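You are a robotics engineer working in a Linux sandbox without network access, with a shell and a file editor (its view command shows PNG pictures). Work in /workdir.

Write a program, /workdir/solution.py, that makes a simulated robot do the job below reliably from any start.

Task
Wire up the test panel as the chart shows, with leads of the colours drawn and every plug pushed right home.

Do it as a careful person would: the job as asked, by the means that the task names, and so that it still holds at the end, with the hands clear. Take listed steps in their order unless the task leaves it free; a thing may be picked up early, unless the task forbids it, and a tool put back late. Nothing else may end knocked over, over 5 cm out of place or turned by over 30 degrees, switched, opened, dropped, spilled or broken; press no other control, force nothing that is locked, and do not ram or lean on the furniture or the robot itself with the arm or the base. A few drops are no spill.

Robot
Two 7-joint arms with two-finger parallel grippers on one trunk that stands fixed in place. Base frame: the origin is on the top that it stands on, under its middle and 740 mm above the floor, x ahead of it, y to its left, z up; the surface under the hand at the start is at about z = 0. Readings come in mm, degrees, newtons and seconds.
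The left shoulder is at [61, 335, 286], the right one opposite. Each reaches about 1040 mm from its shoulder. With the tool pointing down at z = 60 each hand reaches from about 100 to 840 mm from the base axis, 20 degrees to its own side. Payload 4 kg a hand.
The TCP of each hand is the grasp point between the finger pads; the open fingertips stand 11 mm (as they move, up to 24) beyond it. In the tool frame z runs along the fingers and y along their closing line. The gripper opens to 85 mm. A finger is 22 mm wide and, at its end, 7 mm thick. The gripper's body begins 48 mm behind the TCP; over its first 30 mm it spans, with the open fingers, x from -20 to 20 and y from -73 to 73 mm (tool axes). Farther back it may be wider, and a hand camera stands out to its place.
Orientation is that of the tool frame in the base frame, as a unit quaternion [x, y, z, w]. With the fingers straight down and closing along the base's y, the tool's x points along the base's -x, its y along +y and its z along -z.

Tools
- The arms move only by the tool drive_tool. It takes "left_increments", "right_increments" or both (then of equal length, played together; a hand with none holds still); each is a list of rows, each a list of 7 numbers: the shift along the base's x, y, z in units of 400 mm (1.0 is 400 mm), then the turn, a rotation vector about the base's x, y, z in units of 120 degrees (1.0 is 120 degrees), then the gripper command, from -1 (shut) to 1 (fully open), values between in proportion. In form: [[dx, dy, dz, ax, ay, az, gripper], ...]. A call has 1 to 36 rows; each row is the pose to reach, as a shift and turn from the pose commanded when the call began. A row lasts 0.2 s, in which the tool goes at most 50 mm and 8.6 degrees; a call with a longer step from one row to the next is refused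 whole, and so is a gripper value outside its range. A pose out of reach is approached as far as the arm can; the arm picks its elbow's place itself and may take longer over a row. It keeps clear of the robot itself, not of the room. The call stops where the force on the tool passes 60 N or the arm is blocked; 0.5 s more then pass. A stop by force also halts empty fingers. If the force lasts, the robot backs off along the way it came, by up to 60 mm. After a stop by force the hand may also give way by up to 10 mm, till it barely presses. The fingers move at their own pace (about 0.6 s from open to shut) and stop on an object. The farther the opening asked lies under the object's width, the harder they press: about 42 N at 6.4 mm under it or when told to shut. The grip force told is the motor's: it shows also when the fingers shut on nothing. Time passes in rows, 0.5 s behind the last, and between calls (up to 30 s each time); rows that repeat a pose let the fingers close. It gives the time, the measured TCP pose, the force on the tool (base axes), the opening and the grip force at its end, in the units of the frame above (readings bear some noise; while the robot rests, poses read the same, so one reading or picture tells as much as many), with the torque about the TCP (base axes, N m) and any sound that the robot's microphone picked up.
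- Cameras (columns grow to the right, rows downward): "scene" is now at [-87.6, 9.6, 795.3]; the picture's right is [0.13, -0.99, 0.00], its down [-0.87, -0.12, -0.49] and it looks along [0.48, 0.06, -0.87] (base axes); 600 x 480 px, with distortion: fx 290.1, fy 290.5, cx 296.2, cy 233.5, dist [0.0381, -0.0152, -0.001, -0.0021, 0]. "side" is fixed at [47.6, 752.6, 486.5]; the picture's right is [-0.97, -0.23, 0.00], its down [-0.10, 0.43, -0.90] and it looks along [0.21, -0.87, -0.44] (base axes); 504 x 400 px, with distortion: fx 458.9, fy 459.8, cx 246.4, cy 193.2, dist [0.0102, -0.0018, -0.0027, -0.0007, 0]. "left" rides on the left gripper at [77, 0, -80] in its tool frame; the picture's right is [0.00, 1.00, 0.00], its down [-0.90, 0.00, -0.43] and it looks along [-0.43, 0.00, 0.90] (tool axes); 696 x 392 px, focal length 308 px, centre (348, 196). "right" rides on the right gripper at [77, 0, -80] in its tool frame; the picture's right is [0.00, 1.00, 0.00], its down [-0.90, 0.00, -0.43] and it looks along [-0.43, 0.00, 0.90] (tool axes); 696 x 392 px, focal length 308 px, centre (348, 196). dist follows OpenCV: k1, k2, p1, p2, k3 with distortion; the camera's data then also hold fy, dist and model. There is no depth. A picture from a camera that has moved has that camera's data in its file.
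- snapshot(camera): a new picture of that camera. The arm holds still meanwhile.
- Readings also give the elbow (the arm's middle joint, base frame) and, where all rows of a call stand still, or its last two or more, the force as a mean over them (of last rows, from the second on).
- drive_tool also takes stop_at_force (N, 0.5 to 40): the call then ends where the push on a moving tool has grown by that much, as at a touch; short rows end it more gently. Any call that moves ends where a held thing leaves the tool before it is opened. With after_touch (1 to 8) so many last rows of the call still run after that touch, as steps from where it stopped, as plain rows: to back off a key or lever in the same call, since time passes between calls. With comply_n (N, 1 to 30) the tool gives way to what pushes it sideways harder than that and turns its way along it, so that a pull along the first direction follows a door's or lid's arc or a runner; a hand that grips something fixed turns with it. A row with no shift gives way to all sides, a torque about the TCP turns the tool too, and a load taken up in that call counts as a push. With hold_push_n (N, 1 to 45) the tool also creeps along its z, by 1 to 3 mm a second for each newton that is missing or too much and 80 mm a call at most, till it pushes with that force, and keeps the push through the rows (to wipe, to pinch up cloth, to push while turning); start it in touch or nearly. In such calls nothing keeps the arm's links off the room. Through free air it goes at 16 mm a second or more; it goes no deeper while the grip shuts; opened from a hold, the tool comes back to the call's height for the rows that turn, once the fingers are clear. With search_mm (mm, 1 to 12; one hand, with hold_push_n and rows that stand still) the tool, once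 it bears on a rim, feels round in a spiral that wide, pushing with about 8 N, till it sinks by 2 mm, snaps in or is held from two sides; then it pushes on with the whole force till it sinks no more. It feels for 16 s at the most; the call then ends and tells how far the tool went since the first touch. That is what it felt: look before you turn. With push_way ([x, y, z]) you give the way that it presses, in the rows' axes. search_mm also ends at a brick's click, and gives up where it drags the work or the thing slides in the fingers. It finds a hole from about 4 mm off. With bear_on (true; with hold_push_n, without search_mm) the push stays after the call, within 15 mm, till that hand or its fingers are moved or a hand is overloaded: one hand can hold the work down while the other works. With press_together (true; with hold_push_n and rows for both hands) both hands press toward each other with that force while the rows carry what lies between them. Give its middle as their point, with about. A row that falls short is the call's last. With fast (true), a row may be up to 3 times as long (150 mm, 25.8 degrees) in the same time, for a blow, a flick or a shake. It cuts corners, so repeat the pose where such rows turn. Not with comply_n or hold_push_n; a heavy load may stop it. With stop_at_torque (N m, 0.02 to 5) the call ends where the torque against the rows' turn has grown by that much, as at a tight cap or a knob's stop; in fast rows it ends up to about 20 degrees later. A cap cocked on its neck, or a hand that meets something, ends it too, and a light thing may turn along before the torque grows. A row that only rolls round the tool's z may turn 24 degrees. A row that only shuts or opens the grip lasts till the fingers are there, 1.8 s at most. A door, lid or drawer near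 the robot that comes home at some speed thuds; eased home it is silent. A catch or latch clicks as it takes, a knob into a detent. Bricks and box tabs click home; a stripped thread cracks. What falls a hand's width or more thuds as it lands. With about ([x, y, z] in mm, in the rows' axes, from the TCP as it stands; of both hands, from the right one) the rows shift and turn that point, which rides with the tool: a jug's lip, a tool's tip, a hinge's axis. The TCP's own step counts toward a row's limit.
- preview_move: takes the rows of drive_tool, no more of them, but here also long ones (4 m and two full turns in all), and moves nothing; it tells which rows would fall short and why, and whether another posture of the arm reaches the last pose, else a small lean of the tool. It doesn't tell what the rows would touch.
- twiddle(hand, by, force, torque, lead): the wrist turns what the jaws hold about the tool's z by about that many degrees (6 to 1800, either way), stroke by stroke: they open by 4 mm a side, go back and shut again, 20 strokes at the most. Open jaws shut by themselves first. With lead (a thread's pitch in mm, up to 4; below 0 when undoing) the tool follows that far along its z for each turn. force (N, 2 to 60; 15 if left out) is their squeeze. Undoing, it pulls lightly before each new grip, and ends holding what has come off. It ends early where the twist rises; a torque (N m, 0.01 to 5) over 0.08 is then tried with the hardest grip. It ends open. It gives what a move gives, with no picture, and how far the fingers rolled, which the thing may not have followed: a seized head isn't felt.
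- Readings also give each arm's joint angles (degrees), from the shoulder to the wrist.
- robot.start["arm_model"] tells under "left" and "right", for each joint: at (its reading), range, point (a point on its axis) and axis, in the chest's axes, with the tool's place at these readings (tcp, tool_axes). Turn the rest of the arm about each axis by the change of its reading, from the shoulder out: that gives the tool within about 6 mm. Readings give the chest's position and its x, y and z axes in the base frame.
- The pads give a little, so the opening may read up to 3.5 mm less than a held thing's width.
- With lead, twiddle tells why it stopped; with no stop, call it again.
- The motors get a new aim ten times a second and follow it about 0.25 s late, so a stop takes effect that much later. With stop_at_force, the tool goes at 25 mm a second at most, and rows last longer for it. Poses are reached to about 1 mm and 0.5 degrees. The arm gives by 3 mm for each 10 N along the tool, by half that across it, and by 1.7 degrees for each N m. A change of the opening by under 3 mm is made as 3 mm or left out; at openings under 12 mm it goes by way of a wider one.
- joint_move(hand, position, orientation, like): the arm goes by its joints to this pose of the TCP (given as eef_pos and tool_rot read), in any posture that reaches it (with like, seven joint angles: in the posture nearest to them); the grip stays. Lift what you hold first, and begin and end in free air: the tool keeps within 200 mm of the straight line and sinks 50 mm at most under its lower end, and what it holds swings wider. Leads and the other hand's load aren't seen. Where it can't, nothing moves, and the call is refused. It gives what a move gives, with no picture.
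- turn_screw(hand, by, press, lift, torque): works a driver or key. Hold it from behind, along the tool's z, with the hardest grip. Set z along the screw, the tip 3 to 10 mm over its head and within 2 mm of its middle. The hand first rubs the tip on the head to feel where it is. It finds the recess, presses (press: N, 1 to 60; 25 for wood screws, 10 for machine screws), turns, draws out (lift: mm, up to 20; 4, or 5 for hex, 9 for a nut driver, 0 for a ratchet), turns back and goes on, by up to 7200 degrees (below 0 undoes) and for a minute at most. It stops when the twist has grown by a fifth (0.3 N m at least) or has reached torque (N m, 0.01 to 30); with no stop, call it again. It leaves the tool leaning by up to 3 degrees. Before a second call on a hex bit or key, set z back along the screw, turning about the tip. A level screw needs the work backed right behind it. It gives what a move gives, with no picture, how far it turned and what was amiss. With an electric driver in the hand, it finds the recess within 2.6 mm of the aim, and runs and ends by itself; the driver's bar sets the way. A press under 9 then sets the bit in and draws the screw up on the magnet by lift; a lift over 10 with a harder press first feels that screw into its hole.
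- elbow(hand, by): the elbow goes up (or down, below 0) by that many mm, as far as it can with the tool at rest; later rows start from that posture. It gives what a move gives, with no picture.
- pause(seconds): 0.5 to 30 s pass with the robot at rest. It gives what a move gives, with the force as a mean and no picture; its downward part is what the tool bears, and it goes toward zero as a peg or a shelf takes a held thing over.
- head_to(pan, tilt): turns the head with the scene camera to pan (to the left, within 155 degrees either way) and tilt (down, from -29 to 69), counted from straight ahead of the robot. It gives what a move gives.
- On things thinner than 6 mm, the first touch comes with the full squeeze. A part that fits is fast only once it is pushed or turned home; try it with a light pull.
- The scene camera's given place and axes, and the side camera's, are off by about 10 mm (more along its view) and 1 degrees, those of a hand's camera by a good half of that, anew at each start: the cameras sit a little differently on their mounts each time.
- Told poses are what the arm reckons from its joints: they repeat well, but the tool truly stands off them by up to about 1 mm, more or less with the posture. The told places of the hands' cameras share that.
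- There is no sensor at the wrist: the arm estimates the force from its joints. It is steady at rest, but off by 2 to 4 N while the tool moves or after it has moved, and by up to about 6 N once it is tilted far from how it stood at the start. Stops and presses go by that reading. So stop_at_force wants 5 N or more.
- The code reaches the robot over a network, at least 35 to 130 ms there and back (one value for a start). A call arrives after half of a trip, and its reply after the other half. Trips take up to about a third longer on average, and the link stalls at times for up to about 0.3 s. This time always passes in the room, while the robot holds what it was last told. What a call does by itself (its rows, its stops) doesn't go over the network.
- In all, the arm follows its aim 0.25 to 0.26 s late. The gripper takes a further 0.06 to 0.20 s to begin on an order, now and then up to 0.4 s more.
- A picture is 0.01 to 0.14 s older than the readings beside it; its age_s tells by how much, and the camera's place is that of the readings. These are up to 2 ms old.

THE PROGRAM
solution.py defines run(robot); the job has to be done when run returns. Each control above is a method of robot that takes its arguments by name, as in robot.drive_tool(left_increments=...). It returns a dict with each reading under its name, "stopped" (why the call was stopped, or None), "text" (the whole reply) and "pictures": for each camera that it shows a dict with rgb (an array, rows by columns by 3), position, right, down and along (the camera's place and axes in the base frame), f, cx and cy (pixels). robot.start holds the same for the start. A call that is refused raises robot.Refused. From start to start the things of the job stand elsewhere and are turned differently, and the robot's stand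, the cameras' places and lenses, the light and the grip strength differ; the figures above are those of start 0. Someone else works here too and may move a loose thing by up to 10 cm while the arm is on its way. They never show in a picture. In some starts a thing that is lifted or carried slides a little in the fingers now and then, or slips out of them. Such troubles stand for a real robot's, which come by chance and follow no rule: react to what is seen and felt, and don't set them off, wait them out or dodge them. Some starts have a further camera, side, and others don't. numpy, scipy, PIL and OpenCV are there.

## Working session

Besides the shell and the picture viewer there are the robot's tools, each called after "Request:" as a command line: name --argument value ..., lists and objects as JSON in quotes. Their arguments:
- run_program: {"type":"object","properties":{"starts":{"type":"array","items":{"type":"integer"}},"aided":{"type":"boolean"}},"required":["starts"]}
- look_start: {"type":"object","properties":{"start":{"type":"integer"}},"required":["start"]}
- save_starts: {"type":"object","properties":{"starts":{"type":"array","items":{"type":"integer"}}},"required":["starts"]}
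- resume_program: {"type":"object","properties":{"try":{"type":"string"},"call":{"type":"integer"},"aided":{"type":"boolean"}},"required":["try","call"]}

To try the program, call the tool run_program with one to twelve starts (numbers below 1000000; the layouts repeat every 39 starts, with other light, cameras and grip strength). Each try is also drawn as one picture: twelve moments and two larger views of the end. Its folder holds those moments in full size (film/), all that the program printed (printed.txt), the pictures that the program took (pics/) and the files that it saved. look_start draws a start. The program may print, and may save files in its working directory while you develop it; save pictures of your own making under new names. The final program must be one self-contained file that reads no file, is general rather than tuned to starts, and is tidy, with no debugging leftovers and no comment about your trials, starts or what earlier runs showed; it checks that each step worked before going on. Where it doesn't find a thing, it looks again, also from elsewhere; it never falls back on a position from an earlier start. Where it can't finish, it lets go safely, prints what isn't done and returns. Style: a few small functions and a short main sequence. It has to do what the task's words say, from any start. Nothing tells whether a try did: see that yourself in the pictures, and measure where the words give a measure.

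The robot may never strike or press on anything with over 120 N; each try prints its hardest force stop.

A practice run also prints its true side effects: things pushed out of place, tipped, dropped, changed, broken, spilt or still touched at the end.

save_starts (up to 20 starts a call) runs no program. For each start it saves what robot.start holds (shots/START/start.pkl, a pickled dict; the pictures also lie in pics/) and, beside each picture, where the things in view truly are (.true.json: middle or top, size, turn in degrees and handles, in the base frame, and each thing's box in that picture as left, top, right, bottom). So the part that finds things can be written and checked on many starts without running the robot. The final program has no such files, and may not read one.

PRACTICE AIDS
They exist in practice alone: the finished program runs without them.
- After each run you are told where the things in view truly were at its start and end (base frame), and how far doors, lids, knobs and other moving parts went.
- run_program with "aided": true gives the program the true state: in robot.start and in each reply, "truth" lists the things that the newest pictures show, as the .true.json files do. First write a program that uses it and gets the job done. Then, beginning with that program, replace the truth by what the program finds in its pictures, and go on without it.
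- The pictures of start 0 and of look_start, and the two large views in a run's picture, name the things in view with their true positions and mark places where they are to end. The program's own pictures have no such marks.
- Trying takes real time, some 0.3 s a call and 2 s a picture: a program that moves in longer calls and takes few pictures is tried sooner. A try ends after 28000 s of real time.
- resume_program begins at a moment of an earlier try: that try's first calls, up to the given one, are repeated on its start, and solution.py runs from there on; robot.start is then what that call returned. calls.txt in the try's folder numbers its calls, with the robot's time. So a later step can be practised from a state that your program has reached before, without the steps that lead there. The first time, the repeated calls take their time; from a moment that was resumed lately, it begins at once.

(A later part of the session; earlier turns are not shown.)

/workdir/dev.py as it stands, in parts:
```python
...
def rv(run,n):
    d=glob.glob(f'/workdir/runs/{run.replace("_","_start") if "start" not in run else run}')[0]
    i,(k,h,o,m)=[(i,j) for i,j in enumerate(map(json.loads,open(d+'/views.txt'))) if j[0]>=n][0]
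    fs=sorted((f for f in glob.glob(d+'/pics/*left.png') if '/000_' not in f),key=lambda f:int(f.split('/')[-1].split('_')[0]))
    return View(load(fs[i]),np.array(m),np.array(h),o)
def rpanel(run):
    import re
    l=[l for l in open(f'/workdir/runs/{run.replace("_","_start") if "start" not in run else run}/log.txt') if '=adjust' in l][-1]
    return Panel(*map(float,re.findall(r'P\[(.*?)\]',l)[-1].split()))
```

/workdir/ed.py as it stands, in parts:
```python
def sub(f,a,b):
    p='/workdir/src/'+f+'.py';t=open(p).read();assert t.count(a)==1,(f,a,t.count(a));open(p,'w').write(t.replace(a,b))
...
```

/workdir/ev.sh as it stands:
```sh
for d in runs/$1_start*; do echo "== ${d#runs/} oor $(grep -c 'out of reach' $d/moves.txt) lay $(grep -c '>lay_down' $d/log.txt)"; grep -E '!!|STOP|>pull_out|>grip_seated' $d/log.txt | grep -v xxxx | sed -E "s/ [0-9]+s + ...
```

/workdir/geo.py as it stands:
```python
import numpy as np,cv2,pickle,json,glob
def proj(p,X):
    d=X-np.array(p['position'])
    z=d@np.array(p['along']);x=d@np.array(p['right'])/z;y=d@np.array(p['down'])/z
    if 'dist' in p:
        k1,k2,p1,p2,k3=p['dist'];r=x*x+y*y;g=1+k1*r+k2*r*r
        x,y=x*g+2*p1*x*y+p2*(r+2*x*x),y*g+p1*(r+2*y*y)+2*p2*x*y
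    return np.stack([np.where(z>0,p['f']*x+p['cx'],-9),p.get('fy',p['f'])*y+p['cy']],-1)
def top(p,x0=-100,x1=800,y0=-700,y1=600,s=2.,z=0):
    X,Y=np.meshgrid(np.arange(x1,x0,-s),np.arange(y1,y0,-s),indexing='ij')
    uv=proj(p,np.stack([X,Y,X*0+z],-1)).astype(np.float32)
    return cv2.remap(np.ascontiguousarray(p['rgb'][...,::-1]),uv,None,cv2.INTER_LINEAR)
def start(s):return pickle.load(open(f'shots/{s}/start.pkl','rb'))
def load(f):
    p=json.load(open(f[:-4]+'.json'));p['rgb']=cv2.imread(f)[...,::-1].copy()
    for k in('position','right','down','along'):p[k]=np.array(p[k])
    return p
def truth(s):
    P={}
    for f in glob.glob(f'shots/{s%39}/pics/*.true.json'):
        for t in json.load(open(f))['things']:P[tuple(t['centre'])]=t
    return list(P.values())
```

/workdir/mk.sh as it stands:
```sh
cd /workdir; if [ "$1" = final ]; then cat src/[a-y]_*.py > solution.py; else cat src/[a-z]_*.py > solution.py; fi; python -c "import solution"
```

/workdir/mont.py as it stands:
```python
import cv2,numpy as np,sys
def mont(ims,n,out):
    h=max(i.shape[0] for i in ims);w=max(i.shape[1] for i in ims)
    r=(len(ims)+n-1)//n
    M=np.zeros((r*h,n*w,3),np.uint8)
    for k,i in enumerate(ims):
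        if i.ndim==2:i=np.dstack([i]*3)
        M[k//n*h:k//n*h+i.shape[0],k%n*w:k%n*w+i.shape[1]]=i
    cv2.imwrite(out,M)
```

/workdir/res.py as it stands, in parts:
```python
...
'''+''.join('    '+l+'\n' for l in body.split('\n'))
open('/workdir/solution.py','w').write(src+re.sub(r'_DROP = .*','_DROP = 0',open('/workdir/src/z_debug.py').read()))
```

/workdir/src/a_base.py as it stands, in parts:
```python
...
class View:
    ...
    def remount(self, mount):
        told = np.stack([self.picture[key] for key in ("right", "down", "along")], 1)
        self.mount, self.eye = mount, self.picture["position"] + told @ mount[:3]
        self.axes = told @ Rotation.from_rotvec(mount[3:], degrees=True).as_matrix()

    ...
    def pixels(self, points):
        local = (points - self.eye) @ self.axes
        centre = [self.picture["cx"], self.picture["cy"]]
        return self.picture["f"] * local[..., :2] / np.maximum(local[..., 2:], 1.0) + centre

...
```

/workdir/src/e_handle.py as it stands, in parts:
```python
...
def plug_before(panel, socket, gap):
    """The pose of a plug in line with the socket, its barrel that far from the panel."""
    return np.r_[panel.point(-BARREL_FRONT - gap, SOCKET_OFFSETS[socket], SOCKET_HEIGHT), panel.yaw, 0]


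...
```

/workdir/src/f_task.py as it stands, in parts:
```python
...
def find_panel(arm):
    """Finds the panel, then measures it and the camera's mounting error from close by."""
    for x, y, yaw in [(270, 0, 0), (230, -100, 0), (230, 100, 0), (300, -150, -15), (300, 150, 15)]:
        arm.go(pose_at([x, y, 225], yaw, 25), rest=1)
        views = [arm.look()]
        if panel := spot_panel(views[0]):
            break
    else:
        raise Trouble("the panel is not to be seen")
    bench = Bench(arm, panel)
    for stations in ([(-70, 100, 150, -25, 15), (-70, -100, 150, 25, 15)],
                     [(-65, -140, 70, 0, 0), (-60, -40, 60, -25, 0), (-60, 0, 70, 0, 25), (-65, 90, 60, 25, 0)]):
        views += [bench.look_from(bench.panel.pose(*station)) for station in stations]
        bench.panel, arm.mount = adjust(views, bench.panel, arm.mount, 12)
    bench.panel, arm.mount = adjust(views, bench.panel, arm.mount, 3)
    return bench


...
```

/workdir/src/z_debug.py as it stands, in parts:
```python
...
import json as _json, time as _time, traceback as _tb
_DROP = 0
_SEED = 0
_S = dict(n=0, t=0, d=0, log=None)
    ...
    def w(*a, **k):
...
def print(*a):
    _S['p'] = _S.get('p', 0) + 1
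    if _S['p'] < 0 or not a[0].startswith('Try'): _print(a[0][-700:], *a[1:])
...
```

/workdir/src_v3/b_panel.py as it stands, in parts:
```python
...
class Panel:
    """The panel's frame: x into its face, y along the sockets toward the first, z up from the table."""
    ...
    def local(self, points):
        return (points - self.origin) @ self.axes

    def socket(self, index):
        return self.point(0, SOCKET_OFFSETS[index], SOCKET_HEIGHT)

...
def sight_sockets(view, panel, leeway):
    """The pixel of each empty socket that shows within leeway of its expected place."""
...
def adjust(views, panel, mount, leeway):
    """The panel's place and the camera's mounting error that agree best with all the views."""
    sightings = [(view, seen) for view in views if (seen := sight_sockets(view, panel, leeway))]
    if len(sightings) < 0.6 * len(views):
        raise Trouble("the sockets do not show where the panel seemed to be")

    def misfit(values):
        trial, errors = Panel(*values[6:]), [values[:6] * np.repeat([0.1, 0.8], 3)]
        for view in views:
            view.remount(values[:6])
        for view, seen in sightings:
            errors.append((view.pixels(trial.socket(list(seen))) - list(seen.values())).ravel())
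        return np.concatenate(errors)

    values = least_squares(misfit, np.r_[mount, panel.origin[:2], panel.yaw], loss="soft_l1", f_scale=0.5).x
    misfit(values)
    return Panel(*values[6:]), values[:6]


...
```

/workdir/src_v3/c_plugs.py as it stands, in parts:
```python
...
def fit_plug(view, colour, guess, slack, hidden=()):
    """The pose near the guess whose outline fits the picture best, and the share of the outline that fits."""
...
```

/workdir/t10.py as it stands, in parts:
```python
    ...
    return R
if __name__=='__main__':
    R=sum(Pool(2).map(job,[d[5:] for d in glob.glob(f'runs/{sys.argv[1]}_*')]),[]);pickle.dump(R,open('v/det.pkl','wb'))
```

```bash
cd /workdir && cat dev.py; cat t27.py; head -12 runs/020_start131/log.txt | cut -c1-200; head -10 runs/020_start131/views.txt | cut -c1-200; ls runs | sed 's/_.*//' | uniq -c | tail -12
```

```text
import glob,json,sys,time
for f in sorted(glob.glob('/workdir/src/[a-y]_*.py')):exec(compile(open(f).read(),f,'exec'))
from geo import load,truth
from mont import mont
np.set_printoptions(precision=2,suppress=True,linewidth=190)
def mkview(f,mount=np.zeros(6),opening=85):
    p=load(f);A=np.stack([p['right'],p['down'],p['along']],1)
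    T=Rotation.from_matrix(A@np.array([[0,1,0],[-.9026,0,-.4305],[-.4305,0,.9026]]))
    g=p['position']+T.apply([-76.8,0,80+GRIP_DEPTH])
    return View(p,np.array(mount),np.r_[g,(T*DOWN.inv()).as_euler('ZYX',degrees=True)*[1,-1,1]],opening)
def drawfit(v,c,p,k=4,half=50):
    px,n,s=edges_near(v,c,p,1.5);o=outline(v,p)[0];m=v.pixels(p[:3]).round()
    A=np.array([[-k,0,k*(m[0]+half)],[0,-k,k*(m[1]+half)]],float)
    im=cv2.warpAffine((255*(v.rgb[...,::-1]/255)**.65).astype(np.uint8),A,(2*half*k,2*half*k),flags=cv2.INTER_CUBIC)
    for a,b,w in zip(o,px,s):
        cv2.circle(im,tuple((A@np.r_[a,1]).round().astype(int).tolist()),1,(255,255,255),-1)
        if w>.3:cv2.circle(im,tuple((A@np.r_[b,1]).round().astype(int).tolist()),1,(0,255,0),-1)
    return im
def rv(run,n):
    d=glob.glob(f'/workdir/runs/{run.replace("_","_start") if "start" not in run else run}')[0]
    i,(k,h,o,m)=[(i,j) for i,j in enumerate(map(json.loads,open(d+'/views.txt'))) if j[0]>=n][0]
    fs=sorted((f for f in glob.glob(d+'/pics/*left.png') if '/000_' not in f),key=lambda f:int(f.split('/')[-1].split('_')[0]))
    return View(load(fs[i]),np.array(m),np.array(h),o)
def rpanel(run):
    import re
    l=[l for l in open(f'/workdir/runs/{run.replace("_","_start") if "start" not in run else run}/log.txt') if '=adjust' in l][-1]
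    return Panel(*map(float,re.findall(r'P\[(.*?)\]',l)[-1].split()))
import glob,re,sys
for d in sorted(glob.glob(f'runs/{sys.argv[1]}_start*')):
    t=open(d+'/log.txt').read()
    print(d[5:],'snaps',len(re.findall('push_home.*True',t)),'no',len(re.findall('push_home.*False',t)),*[g[:-1] for g in re.findall(r'=seat_gap +\d+ -> (\S+)',t)[-12:]][::-1])
12 33s =adjust (v6 v9 v12) P[424.0 54.0 -1.0] [0.0 0.0 0.0 0.0 0.0 0.0] 12 -> (P[424.1 53.5 0.6] [-2.6 4.0 4.8 0.5 0.7 -0.6])
25 47s =adjust (v6 v9 v12 v15 v18 v22 v25) P[424.1 53.5 0.6] [-2.6 4.0 4.8 0.5 0.7 -0.6] 12 -> (P[423.9 53.2 0.5] [-3.1 2.5 5.1 0.3 0.8 -0.6])
25 47s =adjust (v6 v9 v12 v15 v18 v22 v25) P[423.9 53.2 0.5] [-3.1 2.5 5.1 0.3 0.8 -0.6] 3 -> (P[423.9 53.2 0.5] [-3.0 2.5 5.1 0.3 0.8 -0.6])
29 52s =chart_links v29 -> ((0 2 red) (1 4 red) (3 6 black) (5 8 yellow) (7 10 blue) (9 11 yellow))
32 56s survey red(-67 -48 12 98) red(-136 291 18 97) red(-119 237 18 96) red(-53 -104 12 96) yel(-113 43 -24 99) yel(-88 95 -24 98) blu(-36 200 0 97) blu(-38 143 0 97) bla(-79 -165 36 87) bla(-40 -209
35 60s survey red(-52 -103 12 99) red(-135 293 18 99) red(-116 238 18 99) yel(-112 44 -24 99) yel(-89 98 -24 97) blu(-39 144 0 100) blu(-39 199 -6 60) bla(-78 -162 36 81) bla(-43 -209 36 74)
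35 60s >park   yellow [333.4 150.6 5.6 -24.0 0.0]
38 66s  survey red(-118 231 18 79) yel(-87 90 -24 99) yel(-112 38 -24 90) blu(-38 137 0 99) blu(-37 196 0 99)
38 66s  >pick_up  yellow [333.4 150.6 5.6 -24.0 0.0]
41 72s   =fit_plug v41 yellow [323.9 154.0 5.6 -24.0 0.0] (8 8 0.70 15 2) -> ([325.7 154.4 5.7 -21.5 1.2] 0.60)
41 72s   =fit_plug v41 yellow [323.9 154.0 5.6 156.0 0.0] (8 8 0.70 15 2) -> ([325.3 154.5 5.5 157.9 2.7] 0.63)
41 72s   =fit_plug v41 yellow [329.4 151.6 5.6 -24.0 0.0] (8 8 0.70 15 2) -> ([335.2 150.4 5.8 -22.3 -2.0] 1.00)
[6, [270.0279437813863, -0.3366159548938095, 224.42100332051695, 0.34304501388254494, 24.95825620837638, 0.04148897571461174], 85.1, [0.0, 0.0, 0.0, 0.0, 0.0, 0.0]]
[9, [355.4861917702951, 155.5128800765256, 149.93818635907002, -25.54080000808551, 14.698180131498843, 0.15007053093959535], 85.1, [0.0, 0.0, 0.0, 0.0, 0.0, 0.0]]
[12, [351.7930578862836, -44.622780885785545, 149.3741258853155, 24.306430233498304, 15.107048942757254, 0.2751530435911171], 85.1, [0.0, 0.0, 0.0, 0.0, 0.0, 0.0]]
[15, [360.4989080709754, -86.84401013934094, 69.80062395944263, 0.802114979141777, 0.0032083551113223532, 0.45834133338172806], 85.1, [-2.614069734701396, 4.030500114569774, 4.752955251858449, 0.51493
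[18, [364.37011709208826, 12.946324351378163, 59.100077921533014, -24.349397971503947, -0.13611242662298903, 0.08780358996953215], 85.1, [-2.614069734701396, 4.030500114569774, 4.752955251858449, 0.51
[22, [363.7836861525734, 52.65737803032044, 69.60223071950345, 0.850418075611401, 24.82423885478133, 0.39927253634330057], 85.1, [-2.614069734701396, 4.030500114569774, 4.752955251858449, 0.5149370992
[25, [357.71528341325467, 142.820623596129, 59.30019493002012, 25.766239962855366, -0.1978289950429565, 0.16277735798313125], 85.1, [-2.614069734701396, 4.030500114569774, 4.752955251858449, 0.5149370
[29, [414.3281185761982, 53.043196328870664, 299.25887887451745, 1.2516382827909638, 39.985037455658166, -0.08967322042515748], 85.1, [-3.0258567533996037, 2.5103582922467775, 5.099721143760861, 0.259
[32, [322.1330739393066, 191.61092096888473, 268.97013125818114, 0.16435866994612525, -15.05999613975108, 0.36862148217069535], 85.1, [-3.0258567533996037, 2.5103582922467775, 5.099721143760861, 0.259
[35, [289.870434375244, 125.14967597532728, 189.5603857064779, 0.17939079720997597, -14.946110278252721, 0.4860579304686621], 85.1, [-3.0258567533996037, 2.5103582922467775, 5.099721143760861, 0.25976
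      1 009
      8 010
      1 011
     10 012
      1 013
      8 014
      1 015
      1 016
      1 017
     10 018
      4 019
     12 020
```

```bash
cd /workdir && cat > t33.py <<'E'
from dev import *
import re
from multiprocessing import Pool
def adj(views,panel,mount,leeway,near):
    sightings=[(v,s) for v in views if (s:=sight_sockets(v,panel,leeway))]
    def misfit(values):
        trial,errors=Panel(*values[6:]),[values[:6]*np.repeat([0.1,0.8],3)]
        for v in views:v.remount(values[:6])
        for v,seen in sightings:
            P=trial.socket(list(seen)); w=(160/np.linalg.norm(P-v.eye,axis=1))**near
            errors.append(((v.pixels(P)-list(seen.values()))*w[:,None]).ravel())
        return np.concatenate(errors)
    values=least_squares(misfit,np.r_[mount,panel.origin[:2],panel.yaw],loss='soft_l1',f_scale=.5).x
    return Panel(*values[6:]),values[:6]
def one(d):
    run=d[5:];t=open(d+'/log.txt').read()
    l=[x for x in t.split('\n') if '=adjust' in x][-1]
    ns=[int(x) for x in re.findall(r'v(\d+)',l)]
    P=rpanel(run);M=np.array(list(map(float,re.findall(r'\[([^\]]*)\]\)$',l)[0].split())))
    sh={int(s):int(n) for n,s in re.findall(r'=socket_shift v(\d+) P\[.*?\] (\d+)',t)}
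    gs={}
    for n,c,s in re.findall(r'=fit_plug v(\d+) (\w+) .*front pin.*\n.*=seat_gap +(\d+)',t): gs[int(s)]=(int(n),c)
    out=[run]
    for extra,near in [([],0),([],2),([sh[0],sh[8]],0),([sh[0],sh[8]],2),([sh[0],sh[8]],4)]:
        p,m=adj([rv(run,n) for n in ns+extra],P,M,3,near)
        g=[]
        for s in range(12):
            v=rv(run,gs[s][0]);v.remount(m)
            pl,q=fit_plug(v,gs[s][1],plug_before(p,s,0),(4,1,.1,1,.2),('front','pin'))
            g.append(-12-p.local(pl[:3])[0])
        out.append('| %5.2f %4.1f %4.1f'%(p.yaw,min(g),max(g)))
    return ' '.join(out)
if __name__=='__main__':
    for r in Pool(6).imap(one,sorted(glob.glob('runs/020_*')+glob.glob('runs/018_*'))):print(r)
E
nproc; time python t33.py
```

```text
2
018_start100 |  0.13 -0.8 -0.2 |  0.10 -0.7 -0.2 |  0.10 -0.8 -0.2 |  0.08 -0.7 -0.2 |  0.06 -0.8 -0.2
018_start101 |  0.06 -1.0  0.0 |  0.04 -0.9 -0.1 |  0.05 -0.9 -0.0 |  0.03 -0.8 -0.1 |  0.02 -0.8 -0.1
018_start102 | -0.04 -0.8 -0.0 | -0.07 -0.8  0.0 |  0.02 -0.7 -0.3 |  0.02 -0.8 -0.3 |  0.02 -0.9 -0.4
018_start103 | -0.03 -0.8  0.0 | -0.01 -0.8 -0.0 | -0.04 -0.8  0.0 | -0.03 -0.9 -0.0 | -0.03 -0.9 -0.1
018_start107 |  0.10 -1.0  0.5 |  0.11 -1.0  0.5 |  0.11 -1.1  0.5 |  0.12 -1.1  0.5 |  0.12 -1.1  0.5
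018_start108 |  0.09 -1.0  0.4 |  0.08 -1.0  0.5 |  0.01 -0.7  0.4 |  0.01 -0.7  0.4 |  0.00 -0.7  0.3
018_start80 |  0.14 -0.9  0.1 |  0.14 -0.9  0.2 |  0.05 -0.7 -0.1 |  0.06 -0.7 -0.1 |  0.06 -0.7 -0.1
018_start86 |  0.06 -0.9  0.1 |  0.06 -0.8  0.2 |  0.06 -0.9  0.1 |  0.06 -0.9  0.1 |  0.07 -0.8  0.2
018_start91 |  0.13 -0.7  0.2 |  0.13 -0.8  0.1 |  0.13 -0.8  0.1 |  0.16 -0.7  0.0 |  0.19 -0.6  0.0
018_start93 | -0.09 -0.6 -0.0 | -0.06 -0.6  0.1 | -0.07 -0.6  0.0 | -0.05 -0.6  0.1 | -0.02 -0.6  0.3
020_start123 |  0.10 -0.9  0.5 |  0.09 -0.9  0.5 |  0.05 -0.8  0.4 |  0.04 -0.7  0.4 |  0.04 -0.8  0.4
020_start126 |  0.04 -0.7 -0.3 |  0.04 -0.7 -0.2 |  0.03 -0.7 -0.2 |  0.03 -0.7 -0.2 |  0.03 -0.7 -0.2
020_start128 | -0.05 -0.6  0.5 | -0.06 -0.7  0.5 |  0.01 -0.6  0.3 |  0.00 -0.6  0.3 | -0.01 -0.7  0.3
020_start131 |  0.47 -1.3  1.3 |  0.38 -1.0  1.2 |  0.40 -1.3  1.0 |  0.35 -1.1  1.0 |  0.30 -1.0  0.8
020_start133 | -0.01 -0.7  0.2 |  0.01 -0.8  0.2 | -0.02 -0.7  0.2 | -0.00 -0.7  0.3 |  0.01 -0.7  0.3
020_start143 |  0.07 -1.2 -0.1 |  0.06 -1.1 -0.1 | -0.03 -0.9 -0.4 | -0.03 -0.8 -0.4 | -0.03 -0.8 -0.4
020_start144 |  0.03 -0.5  0.3 | -0.01 -0.6  0.2 |  0.07 -0.6  0.4 |  0.06 -0.5  0.4 |  0.05 -0.5  0.3
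020_start145 |  0.08 -1.0 -0.2 |  0.10 -0.9 -0.1 |  0.03 -1.2 -0.2 |  0.05 -1.1 -0.2 |  0.06 -1.0 -0.1
020_start148 |  0.09 -0.8 -0.3 |  0.10 -0.8 -0.3 |  0.08 -0.8 -0.3 |  0.08 -0.8 -0.3 |  0.08 -0.8 -0.3
020_start149 |  0.07 -1.1 -0.4 |  0.08 -1.2 -0.4 |  0.01 -0.9 -0.3 |  0.02 -0.9 -0.3 |  0.02 -1.0 -0.4
020_start150 |  0.03 -0.8 -0.2 | -0.01 -0.9 -0.1 |  0.04 -0.9 -0.3 |  0.02 -0.9 -0.2 |  0.01 -0.9 -0.3
020_start151 | -0.04 -1.0 -0.4 | -0.03 -1.0 -0.4 | -0.02 -0.9 -0.3 | -0.00 -0.9 -0.3 | -0.00 -0.9 -0.4
real	0m59.313s
user	1m54.998s
sys	0m1.891s
```

```bash
cd /workdir && cp -r src src_v4 && python - <<'E'
from ed import *
sub('src/b_panel.py','''            errors.append((view.pixels(trial.socket(list(seen))) - list(seen.values())).ravel())
''','''            sockets = trial.socket(list(seen))
            weights = (160 / np.linalg.norm(sockets - view.eye, axis=1, keepdims=True)) ** 2
            errors.append((weights * (view.pixels(sockets) - list(seen.values()))).ravel())
''')
sub('src/b_panel.py','that agree best with all the views."""','that agree best with the views, the close ones most."""')
sub('src/f_task.py','''    for stations in ([(-70, 100, 150, -25, 15), (-70, -100, 150, 25, 15)],
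                     [(-65, -140, 70, 0, 0), (-60, -40, 60, -25, 0), (-60, 0, 70, 0, 25), (-65, 90, 60, 25, 0)]):
''','''    high = [(-70, 100, 150, -25, 15), (-70, -100, 150, 25, 15)]
    low = [(-50, -180, 70), (-60, -40, 60, -25), (-60, 0, 70, 0, 25), (-65, 90, 60, 25), (-50, 180, 70)]
    for stations in (high, low):
''')
sub('src/z_debug.py','_DROP = 0\n','_DROP = 0.05\n')
E
cat ed.py; sh mk.sh; awk 'length>120' src/[a-f]*.py
```

```text
def sub(f,a,b):
    p='/workdir/src/'+f+'.py';t=open(p).read();assert t.count(a)==1,(f,a,t.count(a));open(p,'w').write(t.replace(a,b))
def fn(f,name,new):
    import re
    p='/workdir/src/'+f+'.py';t=open(p).read()
    m=re.search(r'^( *)(def|class) '+name+r'\b.*?\n(?=\n+(?! \1)\1?\S|\n*\Z)',t,re.S|re.M);assert m,name
    open(p,'w').write(t[:m.start()]+new.lstrip('\n')+(t[m.end():] if new else t[m.end():].lstrip('\n')))
Traceback (most recent call last):
  File "<stdin>", line 2, in <module>
  File "/workdir/ed.py", line 2, in sub
    p='/workdir/src/'+f+'.py';t=open(p).read();assert t.count(a)==1,(f,a,t.count(a));open(p,'w').write(t.replace(a,b))
                                ~~~~^^^
FileNotFoundError: [Errno 2] No such file or directory: '/workdir/src/src/b_panel.py.py'
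```

```bash
cd /workdir && python - <<'E'
from ed import *
sub('b_panel','''            errors.append((view.pixels(trial.socket(list(seen))) - list(seen.values())).ravel())
''','''            sockets = trial.socket(list(seen))
            weights = (160 / np.linalg.norm(sockets - view.eye, axis=1, keepdims=True)) ** 2
            errors.append((weights * (view.pixels(sockets) - list(seen.values()))).ravel())
''')
sub('b_panel','that agree best with all the views."""','that agree best with the views, the close ones most."""')
sub('f_task','''    for stations in ([(-70, 100, 150, -25, 15), (-70, -100, 150, 25, 15)],
                     [(-65, -140, 70, 0, 0), (-60, -40, 60, -25, 0), (-60, 0, 70, 0, 25), (-65, 90, 60, 25, 0)]):
''','''    high = [(-70, 100, 150, -25, 15), (-70, -100, 150, 25, 15)]
    low = [(-50, -180, 70), (-60, -40, 60, -25), (-60, 0, 70, 0, 25), (-65, 90, 60, 25), (-50, 180, 70)]
    for stations in (high, low):
''')
sub('z_debug','_DROP = 0\n','_DROP = 0.05\n')
E
sh mk.sh; awk 'length>120' src/[a-f]*.py
```

```text
(no output)
```

Request:
run_program --starts '[35,147,125,139,146,132,130,119]'

```text
start 35: the program ran to its end; ended at 1082 s after 625 calls; force stops 0; side effects: none; picture: runs/021_start35/film.png
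truly, at the start (base frame, mm): red patch lead middle [182.0, 304.0, 3.0]; red banana plug middle [285.0, 300.0, 6.0], turned -108.0 degrees; red banana plug middle [267.0, 245.0, 6.0], turned -108.0 degrees; red patch lead middle [242.0, -44.0, 3.0]; red banana plug middle [340.0, -15.0, 6.0], turned -90.0 degrees; red banana plug middle [341.0, -73.0, 6.0], turned -90.0 degrees; yellow patch lead middle [193.0, -230.0, 3.0]; yellow banana plug middle [296.0, -234.0, 6.0], turned -109.0 degrees; yellow banana plug middle [277.0, -289.0, 6.0], turned -109.0 degrees; yellow patch lead middle [185.0, 69.0, 3.0]; yellow banana plug middle [292.0, 75.0, 6.0], turned -119.0 degrees; yellow banana plug middle [264.0, 25.0, 6.0], turned -119.0 degrees; blue patch lead middle [135.0, 120.0, 3.0]; blue banana plug middle [219.0, 179.0, 6.0], turned -72.0 degrees; blue banana plug middle [238.0, 124.0, 6.0], turned -72.0 degrees; black patch lead middle [235.0, -130.0, 3.0]
truly, at the end (base frame, mm): red patch lead middle [271.0, 114.0, 21.0]; red banana plug middle [363.0, 172.0, 42.0], turned -90.0 degrees; red banana plug middle [363.0, 56.0, 42.0], turned -90.0 degrees; red patch lead middle [269.0, 170.0, 20.0]; red banana plug middle [363.0, 208.0, 42.0], turned -90.0 degrees; red banana plug middle [363.0, 132.0, 42.0], turned -90.0 degrees; yellow patch lead middle [271.0, -37.0, 20.0]; yellow banana plug middle [363.0, 20.0, 42.0], turned -90.0 degrees; yellow banana plug middle [363.0, -96.0, 42.0], turned -90.0 degrees; yellow patch lead middle [333.0, -183.0, 28.0]; yellow banana plug middle [363.0, -208.0, 42.0], turned -90.0 degrees; yellow banana plug middle [363.0, -132.0, 42.0], turned -90.0 degrees; blue patch lead middle [270.0, -114.0, 22.0]; blue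 banana plug middle [363.0, -56.0, 42.0], turned -90.0 degrees; blue banana plug middle [363.0, -172.0, 42.0], turned -90.0 degrees; black patch lead middle [270.0, 39.0, 21.0]
end 625 1081.6 85

start 147: the program ran to its end; ended at 1047 s after 607 calls; force stops 0; side effects: none; picture: runs/021_start147/film.png
truly, at the start (base frame, mm): red patch lead middle [162.0, 224.0, 3.0]; red banana plug middle [225.0, 305.0, 6.0], turned -54.0 degrees; red banana plug middle [259.0, 258.0, 6.0], turned -54.0 degrees; red patch lead middle [81.0, -127.0, 4.0]; red banana plug middle [178.0, -80.0, 6.0], turned -79.0 degrees; red banana plug middle [176.0, -135.0, 6.0], turned -74.0 degrees; yellow patch lead middle [198.0, -347.0, 3.0]; yellow banana plug middle [299.0, -328.0, 6.0], turned -96.0 degrees; yellow banana plug middle [293.0, -386.0, 6.0], turned -96.0 degrees; yellow patch lead middle [141.0, -9.0, 3.0]; yellow banana plug middle [236.0, 30.0, 6.0], turned -84.0 degrees; yellow banana plug middle [242.0, -27.0, 6.0], turned -84.0 degrees; blue patch lead middle [51.0, 116.0, 3.0]; blue banana plug middle [151.0, 138.0, 6.0], turned -94.0 degrees; blue banana plug middle [147.0, 80.0, 6.0], turned -94.0 degrees; black patch lead middle [110.0, -195.0, 4.0]
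truly, at the end (base frame, mm): red patch lead middle [169.0, 123.0, 19.0]; red banana plug middle [263.0, 158.0, 42.0], turned -90.0 degrees; red banana plug middle [263.0, 82.0, 42.0], turned -90.0 degrees; red patch lead middle [171.0, 61.0, 21.0]; red banana plug middle [263.0, 122.0, 42.0], turned -90.0 degrees; red banana plug middle [263.0, 6.0, 42.0], turned -90.0 degrees; yellow patch lead middle [182.0, -84.0, 24.0]; yellow banana plug middle [263.0, -146.0, 42.0], turned -90.0 degrees; yellow banana plug middle [263.0, -30.0, 42.0], turned -90.0 degrees; yellow patch lead middle [169.0, -215.0, 22.0]; yellow banana plug middle [263.0, -182.0, 42.0], turned 88.0 degrees; yellow banana plug middle [263.0, -258.0, 42.0], turned -90.0 degrees; blue patch lead middle [173.0, -156.0, 28.0]; blue banana plug middle [263.0, -106.0, 42.0], turned -90.0 degrees; blue banana plug middle [263.0, -222.0, 42.0], turned 90.0 degrees; black patch lead middle [171.0, -14.0, 21.0]
end 607 1047.4 84

start 125: the program ran to its end; ended at 3072 s after 1790 calls; force stops 0; side effects: none; picture: runs/021_start125/film.png
truly, at the start (base frame, mm): red patch lead middle [370.0, 345.0, 3.0]; red banana plug middle [468.0, 312.0, 6.0], turned -125.0 degrees; red banana plug middle [434.0, 264.0, 6.0], turned -125.0 degrees; red patch lead middle [216.0, -128.0, 3.0]; red banana plug middle [305.0, -77.0, 6.0], turned -77.0 degrees; red banana plug middle [318.0, -133.0, 6.0], turned -77.0 degrees; yellow patch lead middle [301.0, -328.0, 3.0]; yellow banana plug middle [402.0, -348.0, 6.0], turned -118.0 degrees; yellow banana plug middle [375.0, -399.0, 6.0], turned -118.0 degrees; yellow patch lead middle [250.0, 6.0, 3.0]; yellow banana plug middle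 [350.0, 30.0, 6.0], turned -93.0 degrees; yellow banana plug middle [347.0, -28.0, 6.0], turned -93.0 degrees; blue patch lead middle [268.0, 132.0, 3.0]; blue banana plug middle [364.0, 169.0, 6.0], turned -85.0 degrees; blue banana plug middle [368.0, 111.0, 6.0], turned -85.0 degrees; black patch lead middle [293.0, -170.0, 3.0]
truly, at the end (base frame, mm): red patch lead middle [319.0, 120.0, 20.0]; red banana plug middle [413.0, 158.0, 42.0], turned -90.0 degrees; red banana plug middle [413.0, 82.0, 42.0], turned -90.0 degrees; red patch lead middle [321.0, 60.0, 20.0]; red banana plug middle [413.0, 122.0, 42.0], turned -90.0 degrees; red banana plug middle [413.0, 6.0, 42.0], turned -90.0 degrees; yellow patch lead middle [334.0, -84.0, 21.0]; yellow banana plug middle [413.0, -146.0, 42.0], turned -90.0 degrees; yellow banana plug middle [413.0, -30.0, 42.0], turned -89.0 degrees; yellow patch lead middle [235.0, -11.0, 6.0]; yellow banana plug middle [315.0, 33.0, 18.0], turned 150.0 degrees; yellow banana plug middle [318.0, 32.0, 6.0], turned 99.0 degrees; blue patch lead middle [321.0, -160.0, 21.0]; blue banana plug middle [413.0, -106.0, 42.0], turned -90.0 degrees; blue banana plug middle [413.0, -222.0, 42.0], turned -90.0 degrees; black patch lead middle [386.0, -9.0, 44.0]
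Not done: the yellow lead from socket 10 to socket 12.
end 1790 3072.1 535

start 139: the program ran to its end; ended at 940 s after 565 calls; force stops 0; side effects: none; picture: runs/021_start139/film.png
truly, at the start (base frame, mm): red patch lead middle [326.0, 206.0, 3.0]; red banana plug middle [421.0, 245.0, 6.0], turned -84.0 degrees; red banana plug middle [427.0, 187.0, 6.0], turned -84.0 degrees; red patch lead middle [223.0, -128.0, 3.0]; red banana plug middle [326.0, -136.0, 6.0], turned -111.0 degrees; red banana plug middle [305.0, -190.0, 6.0], turned -111.0 degrees; yellow patch lead middle [269.0, -439.0, 3.0]; yellow banana plug middle [359.0, -389.0, 6.0], turned -78.0 degrees; yellow banana plug middle [371.0, -446.0, 6.0], turned -78.0 degrees; yellow patch lead middle [231.0, -17.0, 3.0]; yellow banana plug middle [334.0, -19.0, 6.0], turned -108.0 degrees; yellow banana plug middle [317.0, -74.0, 6.0], turned -108.0 degrees; blue patch lead middle [186.0, 91.0, 3.0]; blue banana plug middle [288.0, 80.0, 6.0], turned -112.0 degrees; blue banana plug middle [266.0, 26.0, 6.0], turned -112.0 degrees; black patch lead middle [266.0, -301.0, 3.0]
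truly, at the end (base frame, mm): red patch lead middle [319.0, 70.0, 20.0]; red banana plug middle [413.0, 108.0, 42.0], turned -90.0 degrees; red banana plug middle [413.0, 32.0, 42.0], turned -90.0 degrees; red patch lead middle [321.0, 12.0, 21.0]; red banana plug middle [413.0, 72.0, 42.0], turned -90.0 degrees; red banana plug middle [413.0, -44.0, 42.0], turned -90.0 degrees; yellow patch lead middle [321.0, -135.0, 20.0]; yellow banana plug middle [413.0, -80.0, 42.0], turned -90.0 degrees; yellow banana plug middle [413.0, -196.0, 42.0], turned -90.0 degrees; yellow patch lead middle [325.0, -273.0, 26.0]; yellow banana plug middle [413.0, -308.0, 42.0], turned -97.0 degrees; yellow banana plug middle [413.0, -232.0, 42.0], turned -90.0 degrees; blue patch lead middle [381.0, -220.0, 22.0]; blue banana plug middle [413.0, -272.0, 42.0], turned -90.0 degrees; blue banana plug middle [413.0, -156.0, 42.0], turned -90.0 degrees; black patch lead middle [320.0, -61.0, 21.0]
end 565 939.9 61

start 146: the program ran to its end; ended at 1276 s after 731 calls; force stops 0; side effects: none; picture: runs/021_start146/film.png
truly, at the start (base frame, mm): red patch lead middle [207.0, 197.0, 3.0]; red banana plug middle [302.0, 235.0, 6.0], turned -84.0 degrees; red banana plug middle [308.0, 177.0, 6.0], turned -84.0 degrees; red patch lead middle [245.0, -101.0, 3.0]; red banana plug middle [348.0, -94.0, 6.0], turned -103.0 degrees; red banana plug middle [336.0, -151.0, 6.0], turned -102.0 degrees; yellow patch lead middle [331.0, -350.0, 3.0]; yellow banana plug middle [433.0, -336.0, 6.0], turned -98.0 degrees; yellow banana plug middle [424.0, -393.0, 6.0], turned -98.0 degrees; yellow patch lead middle [209.0, 10.0, 3.0]; yellow banana plug middle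 [311.0, 21.0, 6.0], turned -100.0 degrees; yellow banana plug middle [301.0, -36.0, 6.0], turned -100.0 degrees; blue patch lead middle [275.0, 93.0, 3.0]; blue banana plug middle [371.0, 131.0, 6.0], turned -85.0 degrees; blue banana plug middle [376.0, 73.0, 6.0], turned -85.0 degrees; black patch lead middle [265.0, -227.0, 3.0]
truly, at the end (base frame, mm): red patch lead middle [325.0, 113.0, 26.0]; red banana plug middle [413.0, 82.0, 42.0], turned -93.0 degrees; red banana plug middle [413.0, 158.0, 42.0], turned -90.0 degrees; red patch lead middle [326.0, 57.0, 30.0]; red banana plug middle [413.0, 6.0, 42.0], turned -92.0 degrees; red banana plug middle [413.0, 122.0, 42.0], turned -90.0 degrees; yellow patch lead middle [320.0, -89.0, 23.0]; yellow banana plug middle [413.0, -30.0, 42.0], turned -90.0 degrees; yellow banana plug middle [413.0, -146.0, 42.0], turned -90.0 degrees; yellow patch lead middle [319.0, -216.0, 30.0]; yellow banana plug middle [413.0, -182.0, 42.0], turned 90.0 degrees; yellow banana plug middle [413.0, -258.0, 42.0], turned -84.0 degrees; blue patch lead middle [320.0, -161.0, 27.0]; blue banana plug middle [413.0, -106.0, 42.0], turned 90.0 degrees; blue banana plug middle [413.0, -222.0, 42.0], turned -88.0 degrees; black patch lead middle [321.0, -12.0, 20.0]
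end 731 1275.5 117

start 132: the program ran to its end; ended at 873 s after 538 calls; force stops 0; side effects: none; picture: runs/021_start132/film.png
truly, at the start (base frame, mm): red patch lead middle [317.0, 200.0, 3.0]; red banana plug middle [403.0, 256.0, 6.0], turned -73.0 degrees; red banana plug middle [420.0, 200.0, 6.0], turned -73.0 degrees; red patch lead middle [227.0, -158.0, 3.0]; red banana plug middle [322.0, -117.0, 6.0], turned -83.0 degrees; red banana plug middle [329.0, -174.0, 6.0], turned -83.0 degrees; yellow patch lead middle [203.0, -429.0, 3.0]; yellow banana plug middle [286.0, -367.0, 6.0], turned -70.0 degrees; yellow banana plug middle [306.0, -421.0, 6.0], turned -70.0 degrees; yellow patch lead middle [271.0, -46.0, 3.0]; yellow banana plug middle [366.0, -7.0, 6.0], turned -84.0 degrees; yellow banana plug middle [372.0, -65.0, 6.0], turned -84.0 degrees; blue patch lead middle [247.0, 29.0, 3.0]; blue banana plug middle [326.0, 95.0, 6.0], turned -67.0 degrees; blue banana plug middle [349.0, 41.0, 6.0], turned -67.0 degrees; black patch lead middle [220.0, -242.0, 3.0]
truly, at the end (base frame, mm): red patch lead middle [319.0, 70.0, 20.0]; red banana plug middle [413.0, 108.0, 42.0], turned -90.0 degrees; red banana plug middle [413.0, 32.0, 42.0], turned -90.0 degrees; red patch lead middle [320.0, 15.0, 21.0]; red banana plug middle [413.0, 72.0, 42.0], turned -90.0 degrees; red banana plug middle [413.0, -44.0, 42.0], turned -90.0 degrees; yellow patch lead middle [320.0, -138.0, 22.0]; yellow banana plug middle [413.0, -80.0, 42.0], turned -90.0 degrees; yellow banana plug middle [413.0, -196.0, 42.0], turned -90.0 degrees; yellow patch lead middle [318.0, -263.0, 28.0]; yellow banana plug middle [413.0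, -232.0, 42.0], turned 90.0 degrees; yellow banana plug middle [413.0, -308.0, 42.0], turned -86.0 degrees; blue patch lead middle [321.0, -208.0, 27.0]; blue banana plug middle [413.0, -156.0, 42.0], turned 90.0 degrees; blue banana plug middle [413.0, -272.0, 42.0], turned -87.0 degrees; black patch lead middle [320.0, -62.0, 21.0]
end 538 872.8 68

start 130: the program ran to its end; ended at 1058 s after 641 calls; force stops 0; side effects: none; picture: runs/021_start130/film.png
truly, at the start (base frame, mm): red patch lead middle [258.0, 273.0, 3.0]; red banana plug middle [339.0, 337.0, 6.0], turned -68.0 degrees; red banana plug middle [360.0, 283.0, 6.0], turned -68.0 degrees; red patch lead middle [177.0, -56.0, 3.0]; red banana plug middle [267.0, -8.0, 6.0], turned -78.0 degrees; red banana plug middle [279.0, -64.0, 6.0], turned -78.0 degrees; yellow patch lead middle [175.0, -253.0, 4.0]; yellow banana plug middle [273.0, -282.0, 6.0], turned -121.0 degrees; yellow banana plug middle [244.0, -329.0, 6.0], turned -126.0 degrees; yellow patch lead middle [139.0, 58.0, 3.0]; yellow banana plug middle [231.0, 104.0, 6.0], turned -80.0 degrees; yellow banana plug middle [241.0, 47.0, 6.0], turned -80.0 degrees; blue patch lead middle [125.0, 209.0, 3.0]; blue banana plug middle [226.0, 226.0, 6.0], turned -97.0 degrees; blue banana plug middle [219.0, 168.0, 6.0], turned -97.0 degrees; black patch lead middle [157.0, -183.0, 3.0]
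truly, at the end (base frame, mm): red patch lead middle [219.0, 171.0, 21.0]; red banana plug middle [313.0, 208.0, 42.0], turned -90.0 degrees; red banana plug middle [313.0, 132.0, 42.0], turned -90.0 degrees; red patch lead middle [221.0, 117.0, 21.0]; red banana plug middle [313.0, 172.0, 42.0], turned -90.0 degrees; red banana plug middle [313.0, 56.0, 42.0], turned -90.0 degrees; yellow patch lead middle [218.0, -40.0, 33.0]; yellow banana plug middle [313.0, 20.0, 42.0], turned -90.0 degrees; yellow banana plug middle [313.0, -96.0, 42.0], turned -90.0 degrees; yellow patch lead middle [219.0, -162.0, 29.0]; yellow banana plug middle [313.0, -132.0, 42.0], turned 90.0 degrees; yellow banana plug middle [313.0, -208.0, 42.0], turned -91.0 degrees; blue patch lead middle [221.0, -109.0, 28.0]; blue banana plug middle [313.0, -56.0, 42.0], turned 91.0 degrees; blue banana plug middle [313.0, -172.0, 42.0], turned -97.0 degrees; black patch lead middle [236.0, 50.0, 28.0]
end 641 1058.3 99

start 119: the program ran to its end; ended at 1070 s after 626 calls; force stops 0; side effects: none; picture: runs/021_start119/film.png
truly, at the start (base frame, mm): red patch lead middle [220.0, 283.0, 3.0]; red banana plug middle [299.0, 349.0, 6.0], turned -66.0 degrees; red banana plug middle [322.0, 296.0, 6.0], turned -66.0 degrees; red patch lead middle [169.0, -82.0, 3.0]; red banana plug middle [252.0, -22.0, 6.0], turned -71.0 degrees; red banana plug middle [271.0, -77.0, 6.0], turned -71.0 degrees; yellow patch lead middle [191.0, -240.0, 3.0]; yellow banana plug middle [293.0, -258.0, 6.0], turned -116.0 degrees; yellow banana plug middle [267.0, -310.0, 6.0], turned -116.0 degrees; yellow patch lead middle [160.0, 19.0, 3.0]; yellow banana plug middle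 [245.0, 77.0, 6.0], turned -72.0 degrees; yellow banana plug middle [263.0, 22.0, 6.0], turned -72.0 degrees; blue patch lead middle [139.0, 195.0, 3.0]; blue banana plug middle [237.0, 226.0, 6.0], turned -89.0 degrees; blue banana plug middle [238.0, 168.0, 6.0], turned -89.0 degrees; black patch lead middle [184.0, -156.0, 3.0]
truly, at the end (base frame, mm): red patch lead middle [227.0, 162.0, 23.0]; red banana plug middle [313.0, 132.0, 42.0], turned -92.0 degrees; red banana plug middle [313.0, 208.0, 42.0], turned -90.0 degrees; red patch lead middle [223.0, 112.0, 21.0]; red banana plug middle [313.0, 172.0, 42.0], turned -90.0 degrees; red banana plug middle [313.0, 56.0, 42.0], turned -90.0 degrees; yellow patch lead middle [220.0, -39.0, 23.0]; yellow banana plug middle [313.0, 20.0, 42.0], turned -90.0 degrees; yellow banana plug middle [313.0, -96.0, 42.0], turned -90.0 degrees; yellow patch lead middle [219.0, -162.0, 28.0]; yellow banana plug middle [313.0, -132.0, 42.0], turned 90.0 degrees; yellow banana plug middle [313.0, -208.0, 42.0], turned -86.0 degrees; blue patch lead middle [221.0, -110.0, 25.0]; blue banana plug middle [313.0, -56.0, 42.0], turned 90.0 degrees; blue banana plug middle [313.0, -172.0, 42.0], turned -90.0 degrees; black patch lead middle [221.0, 38.0, 20.0]
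end 626 1070.1 94
```

```bash
cd /workdir && sh ev.sh 021 12; python t27.py 021; grep -c INJECTED runs/021_*/log.txt
```

```text
== 021_start119 oor 0 lay 4
104 STOP INJECTED at [269.8 83.0 370.0] [0.8 -1.1 -1.1]
459 STOP INJECTED at [267.9 -174.2 89.3] [-0.8 -3.1 -1.4]
498 STOP : it sank and bears again, or is held from two  [1.0 -1.9 -0.1]
574 STOP : it sank and bears again, or is held from two  [1.2 -1.5 1.2]
== 021_start125 oor 0 lay 2
103 STOP INJECTED at [462.3 315.3 83.6] [1.2 0.0 1.6]
262 STOP INJECTED at [377.1 28.8 187.9] [-0.1 -0.3 0.5]
323 STOP : it sank and bears again, or is held from two  [0.5 -1.4 0.9]
355 !! pick_up ('the fingers did not close on the yellow plug')
398 >grip_seated  5 3.17
549 STOP INJECTED at [363.8 14.0 369.8] [-0.4 0.5 0.1]
567 STOP :  changed by as much as w [0.5 -0.8 2.8]
569 !! pick_up ('the fingers did not close on the yellow plug')
598 !! pick_up ('no yellow plug lies where one seemed to be')
787 STOP :  changed by as much as w [-2.2 -0.5 0.5]
789 !! pick_up ('the fingers did not close on the yellow plug')
825 !! pick_up ('the hand cannot get at a yellow plug')
== 021_start130 oor 0 lay 2
237 STOP INJECTED at [265.1 -29.8 369.4] [2.7 0.5 -2.0]
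252 !! pick_up ('no black plug lies where one seemed to be')
271 STOP :  changed by as much as w [2.6 -0.4 0.4]
273 !! pick_up ('the fingers did not close on the black plug')
300 !! pick_up ('no black plug lies where one seemed to be')
559 STOP : it sank and bears again, or is held from two  [0.8 0.9 -2.4]
== 021_start132 oor 0 lay 2
412 STOP : it sank and bears again, or is held from two  [-1.1 -0.3 -0.3]
== 021_start139 oor 0 lay 1
52 STOP INJECTED at [365.2 269.7 369.3] [0.8 -1.5 0.5]
275 STOP : it sank and bears again, or is held from two  [0.0 0.3 1.4]
382 STOP INJECTED at [377.1 -163.8 178.8] [0.6 0.1 1.5]
== 021_start146 oor 0 lay 3
105 STOP INJECTED at [373.6 32.0 303.9] [-1.3 1.1 1.9]
195 STOP INJECTED at [357.1 -91.2 299.6] [0.4 0.5 0.0]
217 STOP INJECTED at [367.9 28.2 369.8] [-0.7 0.3 1.6]
367 !! pick_up ('no yellow plug lies where one seemed to be')
488 STOP :  changed by as much as w [-0.4 0.1 0.0]
489 STOP : it sank and bears again, or is held from two  [-0.7 1.3 1.5]
520 STOP : it sank and bears again, or is held from two  [-0.7 2.2 0.2]
554 STOP INJECTED at [544.4 424.4 221.0] [0.2 0.6 0.4]
578 STOP INJECTED at [461.6 417.8 251.0] [0.0 -0.2 1.0]
601 !! pick_up ('no yellow plug lies where one seemed to be')
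== 021_start147 oor 0 lay 3
396 STOP INJECTED at [184.9 -145.9 293.0] [-0.2 0.7 0.6]
419 STOP INJECTED at [249.0 -167.3 253.9] [-0.3 0.6 -0.8]
522 STOP : it sank and bears again, or is held from two  [-2.5 0.4 -1.2]
555 STOP : it sank and bears again, or is held from two  [-2.0 1.3 -0.5]
== 021_start35 oor 0 lay 1
79 STOP INJECTED at [531.0 395.0 199.6] [-0.3 0.9 2.0]
104 STOP INJECTED at [318.3 97.6 369.6] [-0.1 0.6 0.8]
198 STOP :  changed by as much as w [-2.2 0.2 1.3]
199 STOP : it sank and bears again, or is held from two  [-1.2 -0.4 0.8]
259 STOP INJECTED at [328.0 -100.9 83.6] [-0.9 -0.1 0.6]
312 STOP INJECTED at [296.5 -46.7 90.0] [0.3 -0.3 1.1]
514 STOP INJECTED at [327.3 -134.2 172.0] [1.9 0.6 1.3]
021_start119 snaps 12 no 0 -0.3 -0.0 -0.1 -0.3 0.4 -0.2 -0.1 -0.1 -0.0 0.2 0.0 0.6
021_start125 snaps 10 no 1 -0.4 -0.2 -0.5 0.0 -0.1 -0.1 -0.0 -0.7 -0.1 -0.3 -0.2 -0.4
021_start130 snaps 12 no 0 -0.5 -0.3 -0.7 -0.0 -0.4 -0.4 -0.2 -0.8 -0.1 -0.7 -0.9 -0.6
021_start132 snaps 12 no 0 -0.3 -0.4 -0.7 -0.1 -0.4 -0.4 -0.2 -0.3 -0.6 -0.3 -0.2 0.2
021_start139 snaps 12 no 0 -0.5 -0.3 0.0 -0.3 -0.6 -0.2 -0.1 -0.4 -0.2 -0.3 0.1 0.1
021_start146 snaps 12 no 0 -0.7 -0.3 -0.1 -0.5 -0.3 -0.4 -0.3 -0.1 0.1 -0.4 -0.0 0.7
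021_start147 snaps 12 no 0 -0.3 -0.2 -0.2 -0.6 -0.5 -0.2 -0.4 -0.0 -0.2 -0.1 -0.7 0.2
021_start35 snaps 12 no 0 -0.5 -0.3 -0.3 -0.3 -0.1 -0.5 -0.3 -0.6 -0.1 -0.4 -0.1 -0.3
runs/021_start119/log.txt:4
runs/021_start125/log.txt:6
runs/021_start130/log.txt:2
runs/021_start132/log.txt:0
runs/021_start139/log.txt:4
runs/021_start146/log.txt:10
runs/021_start147/log.txt:4
runs/021_start35/log.txt:10
```

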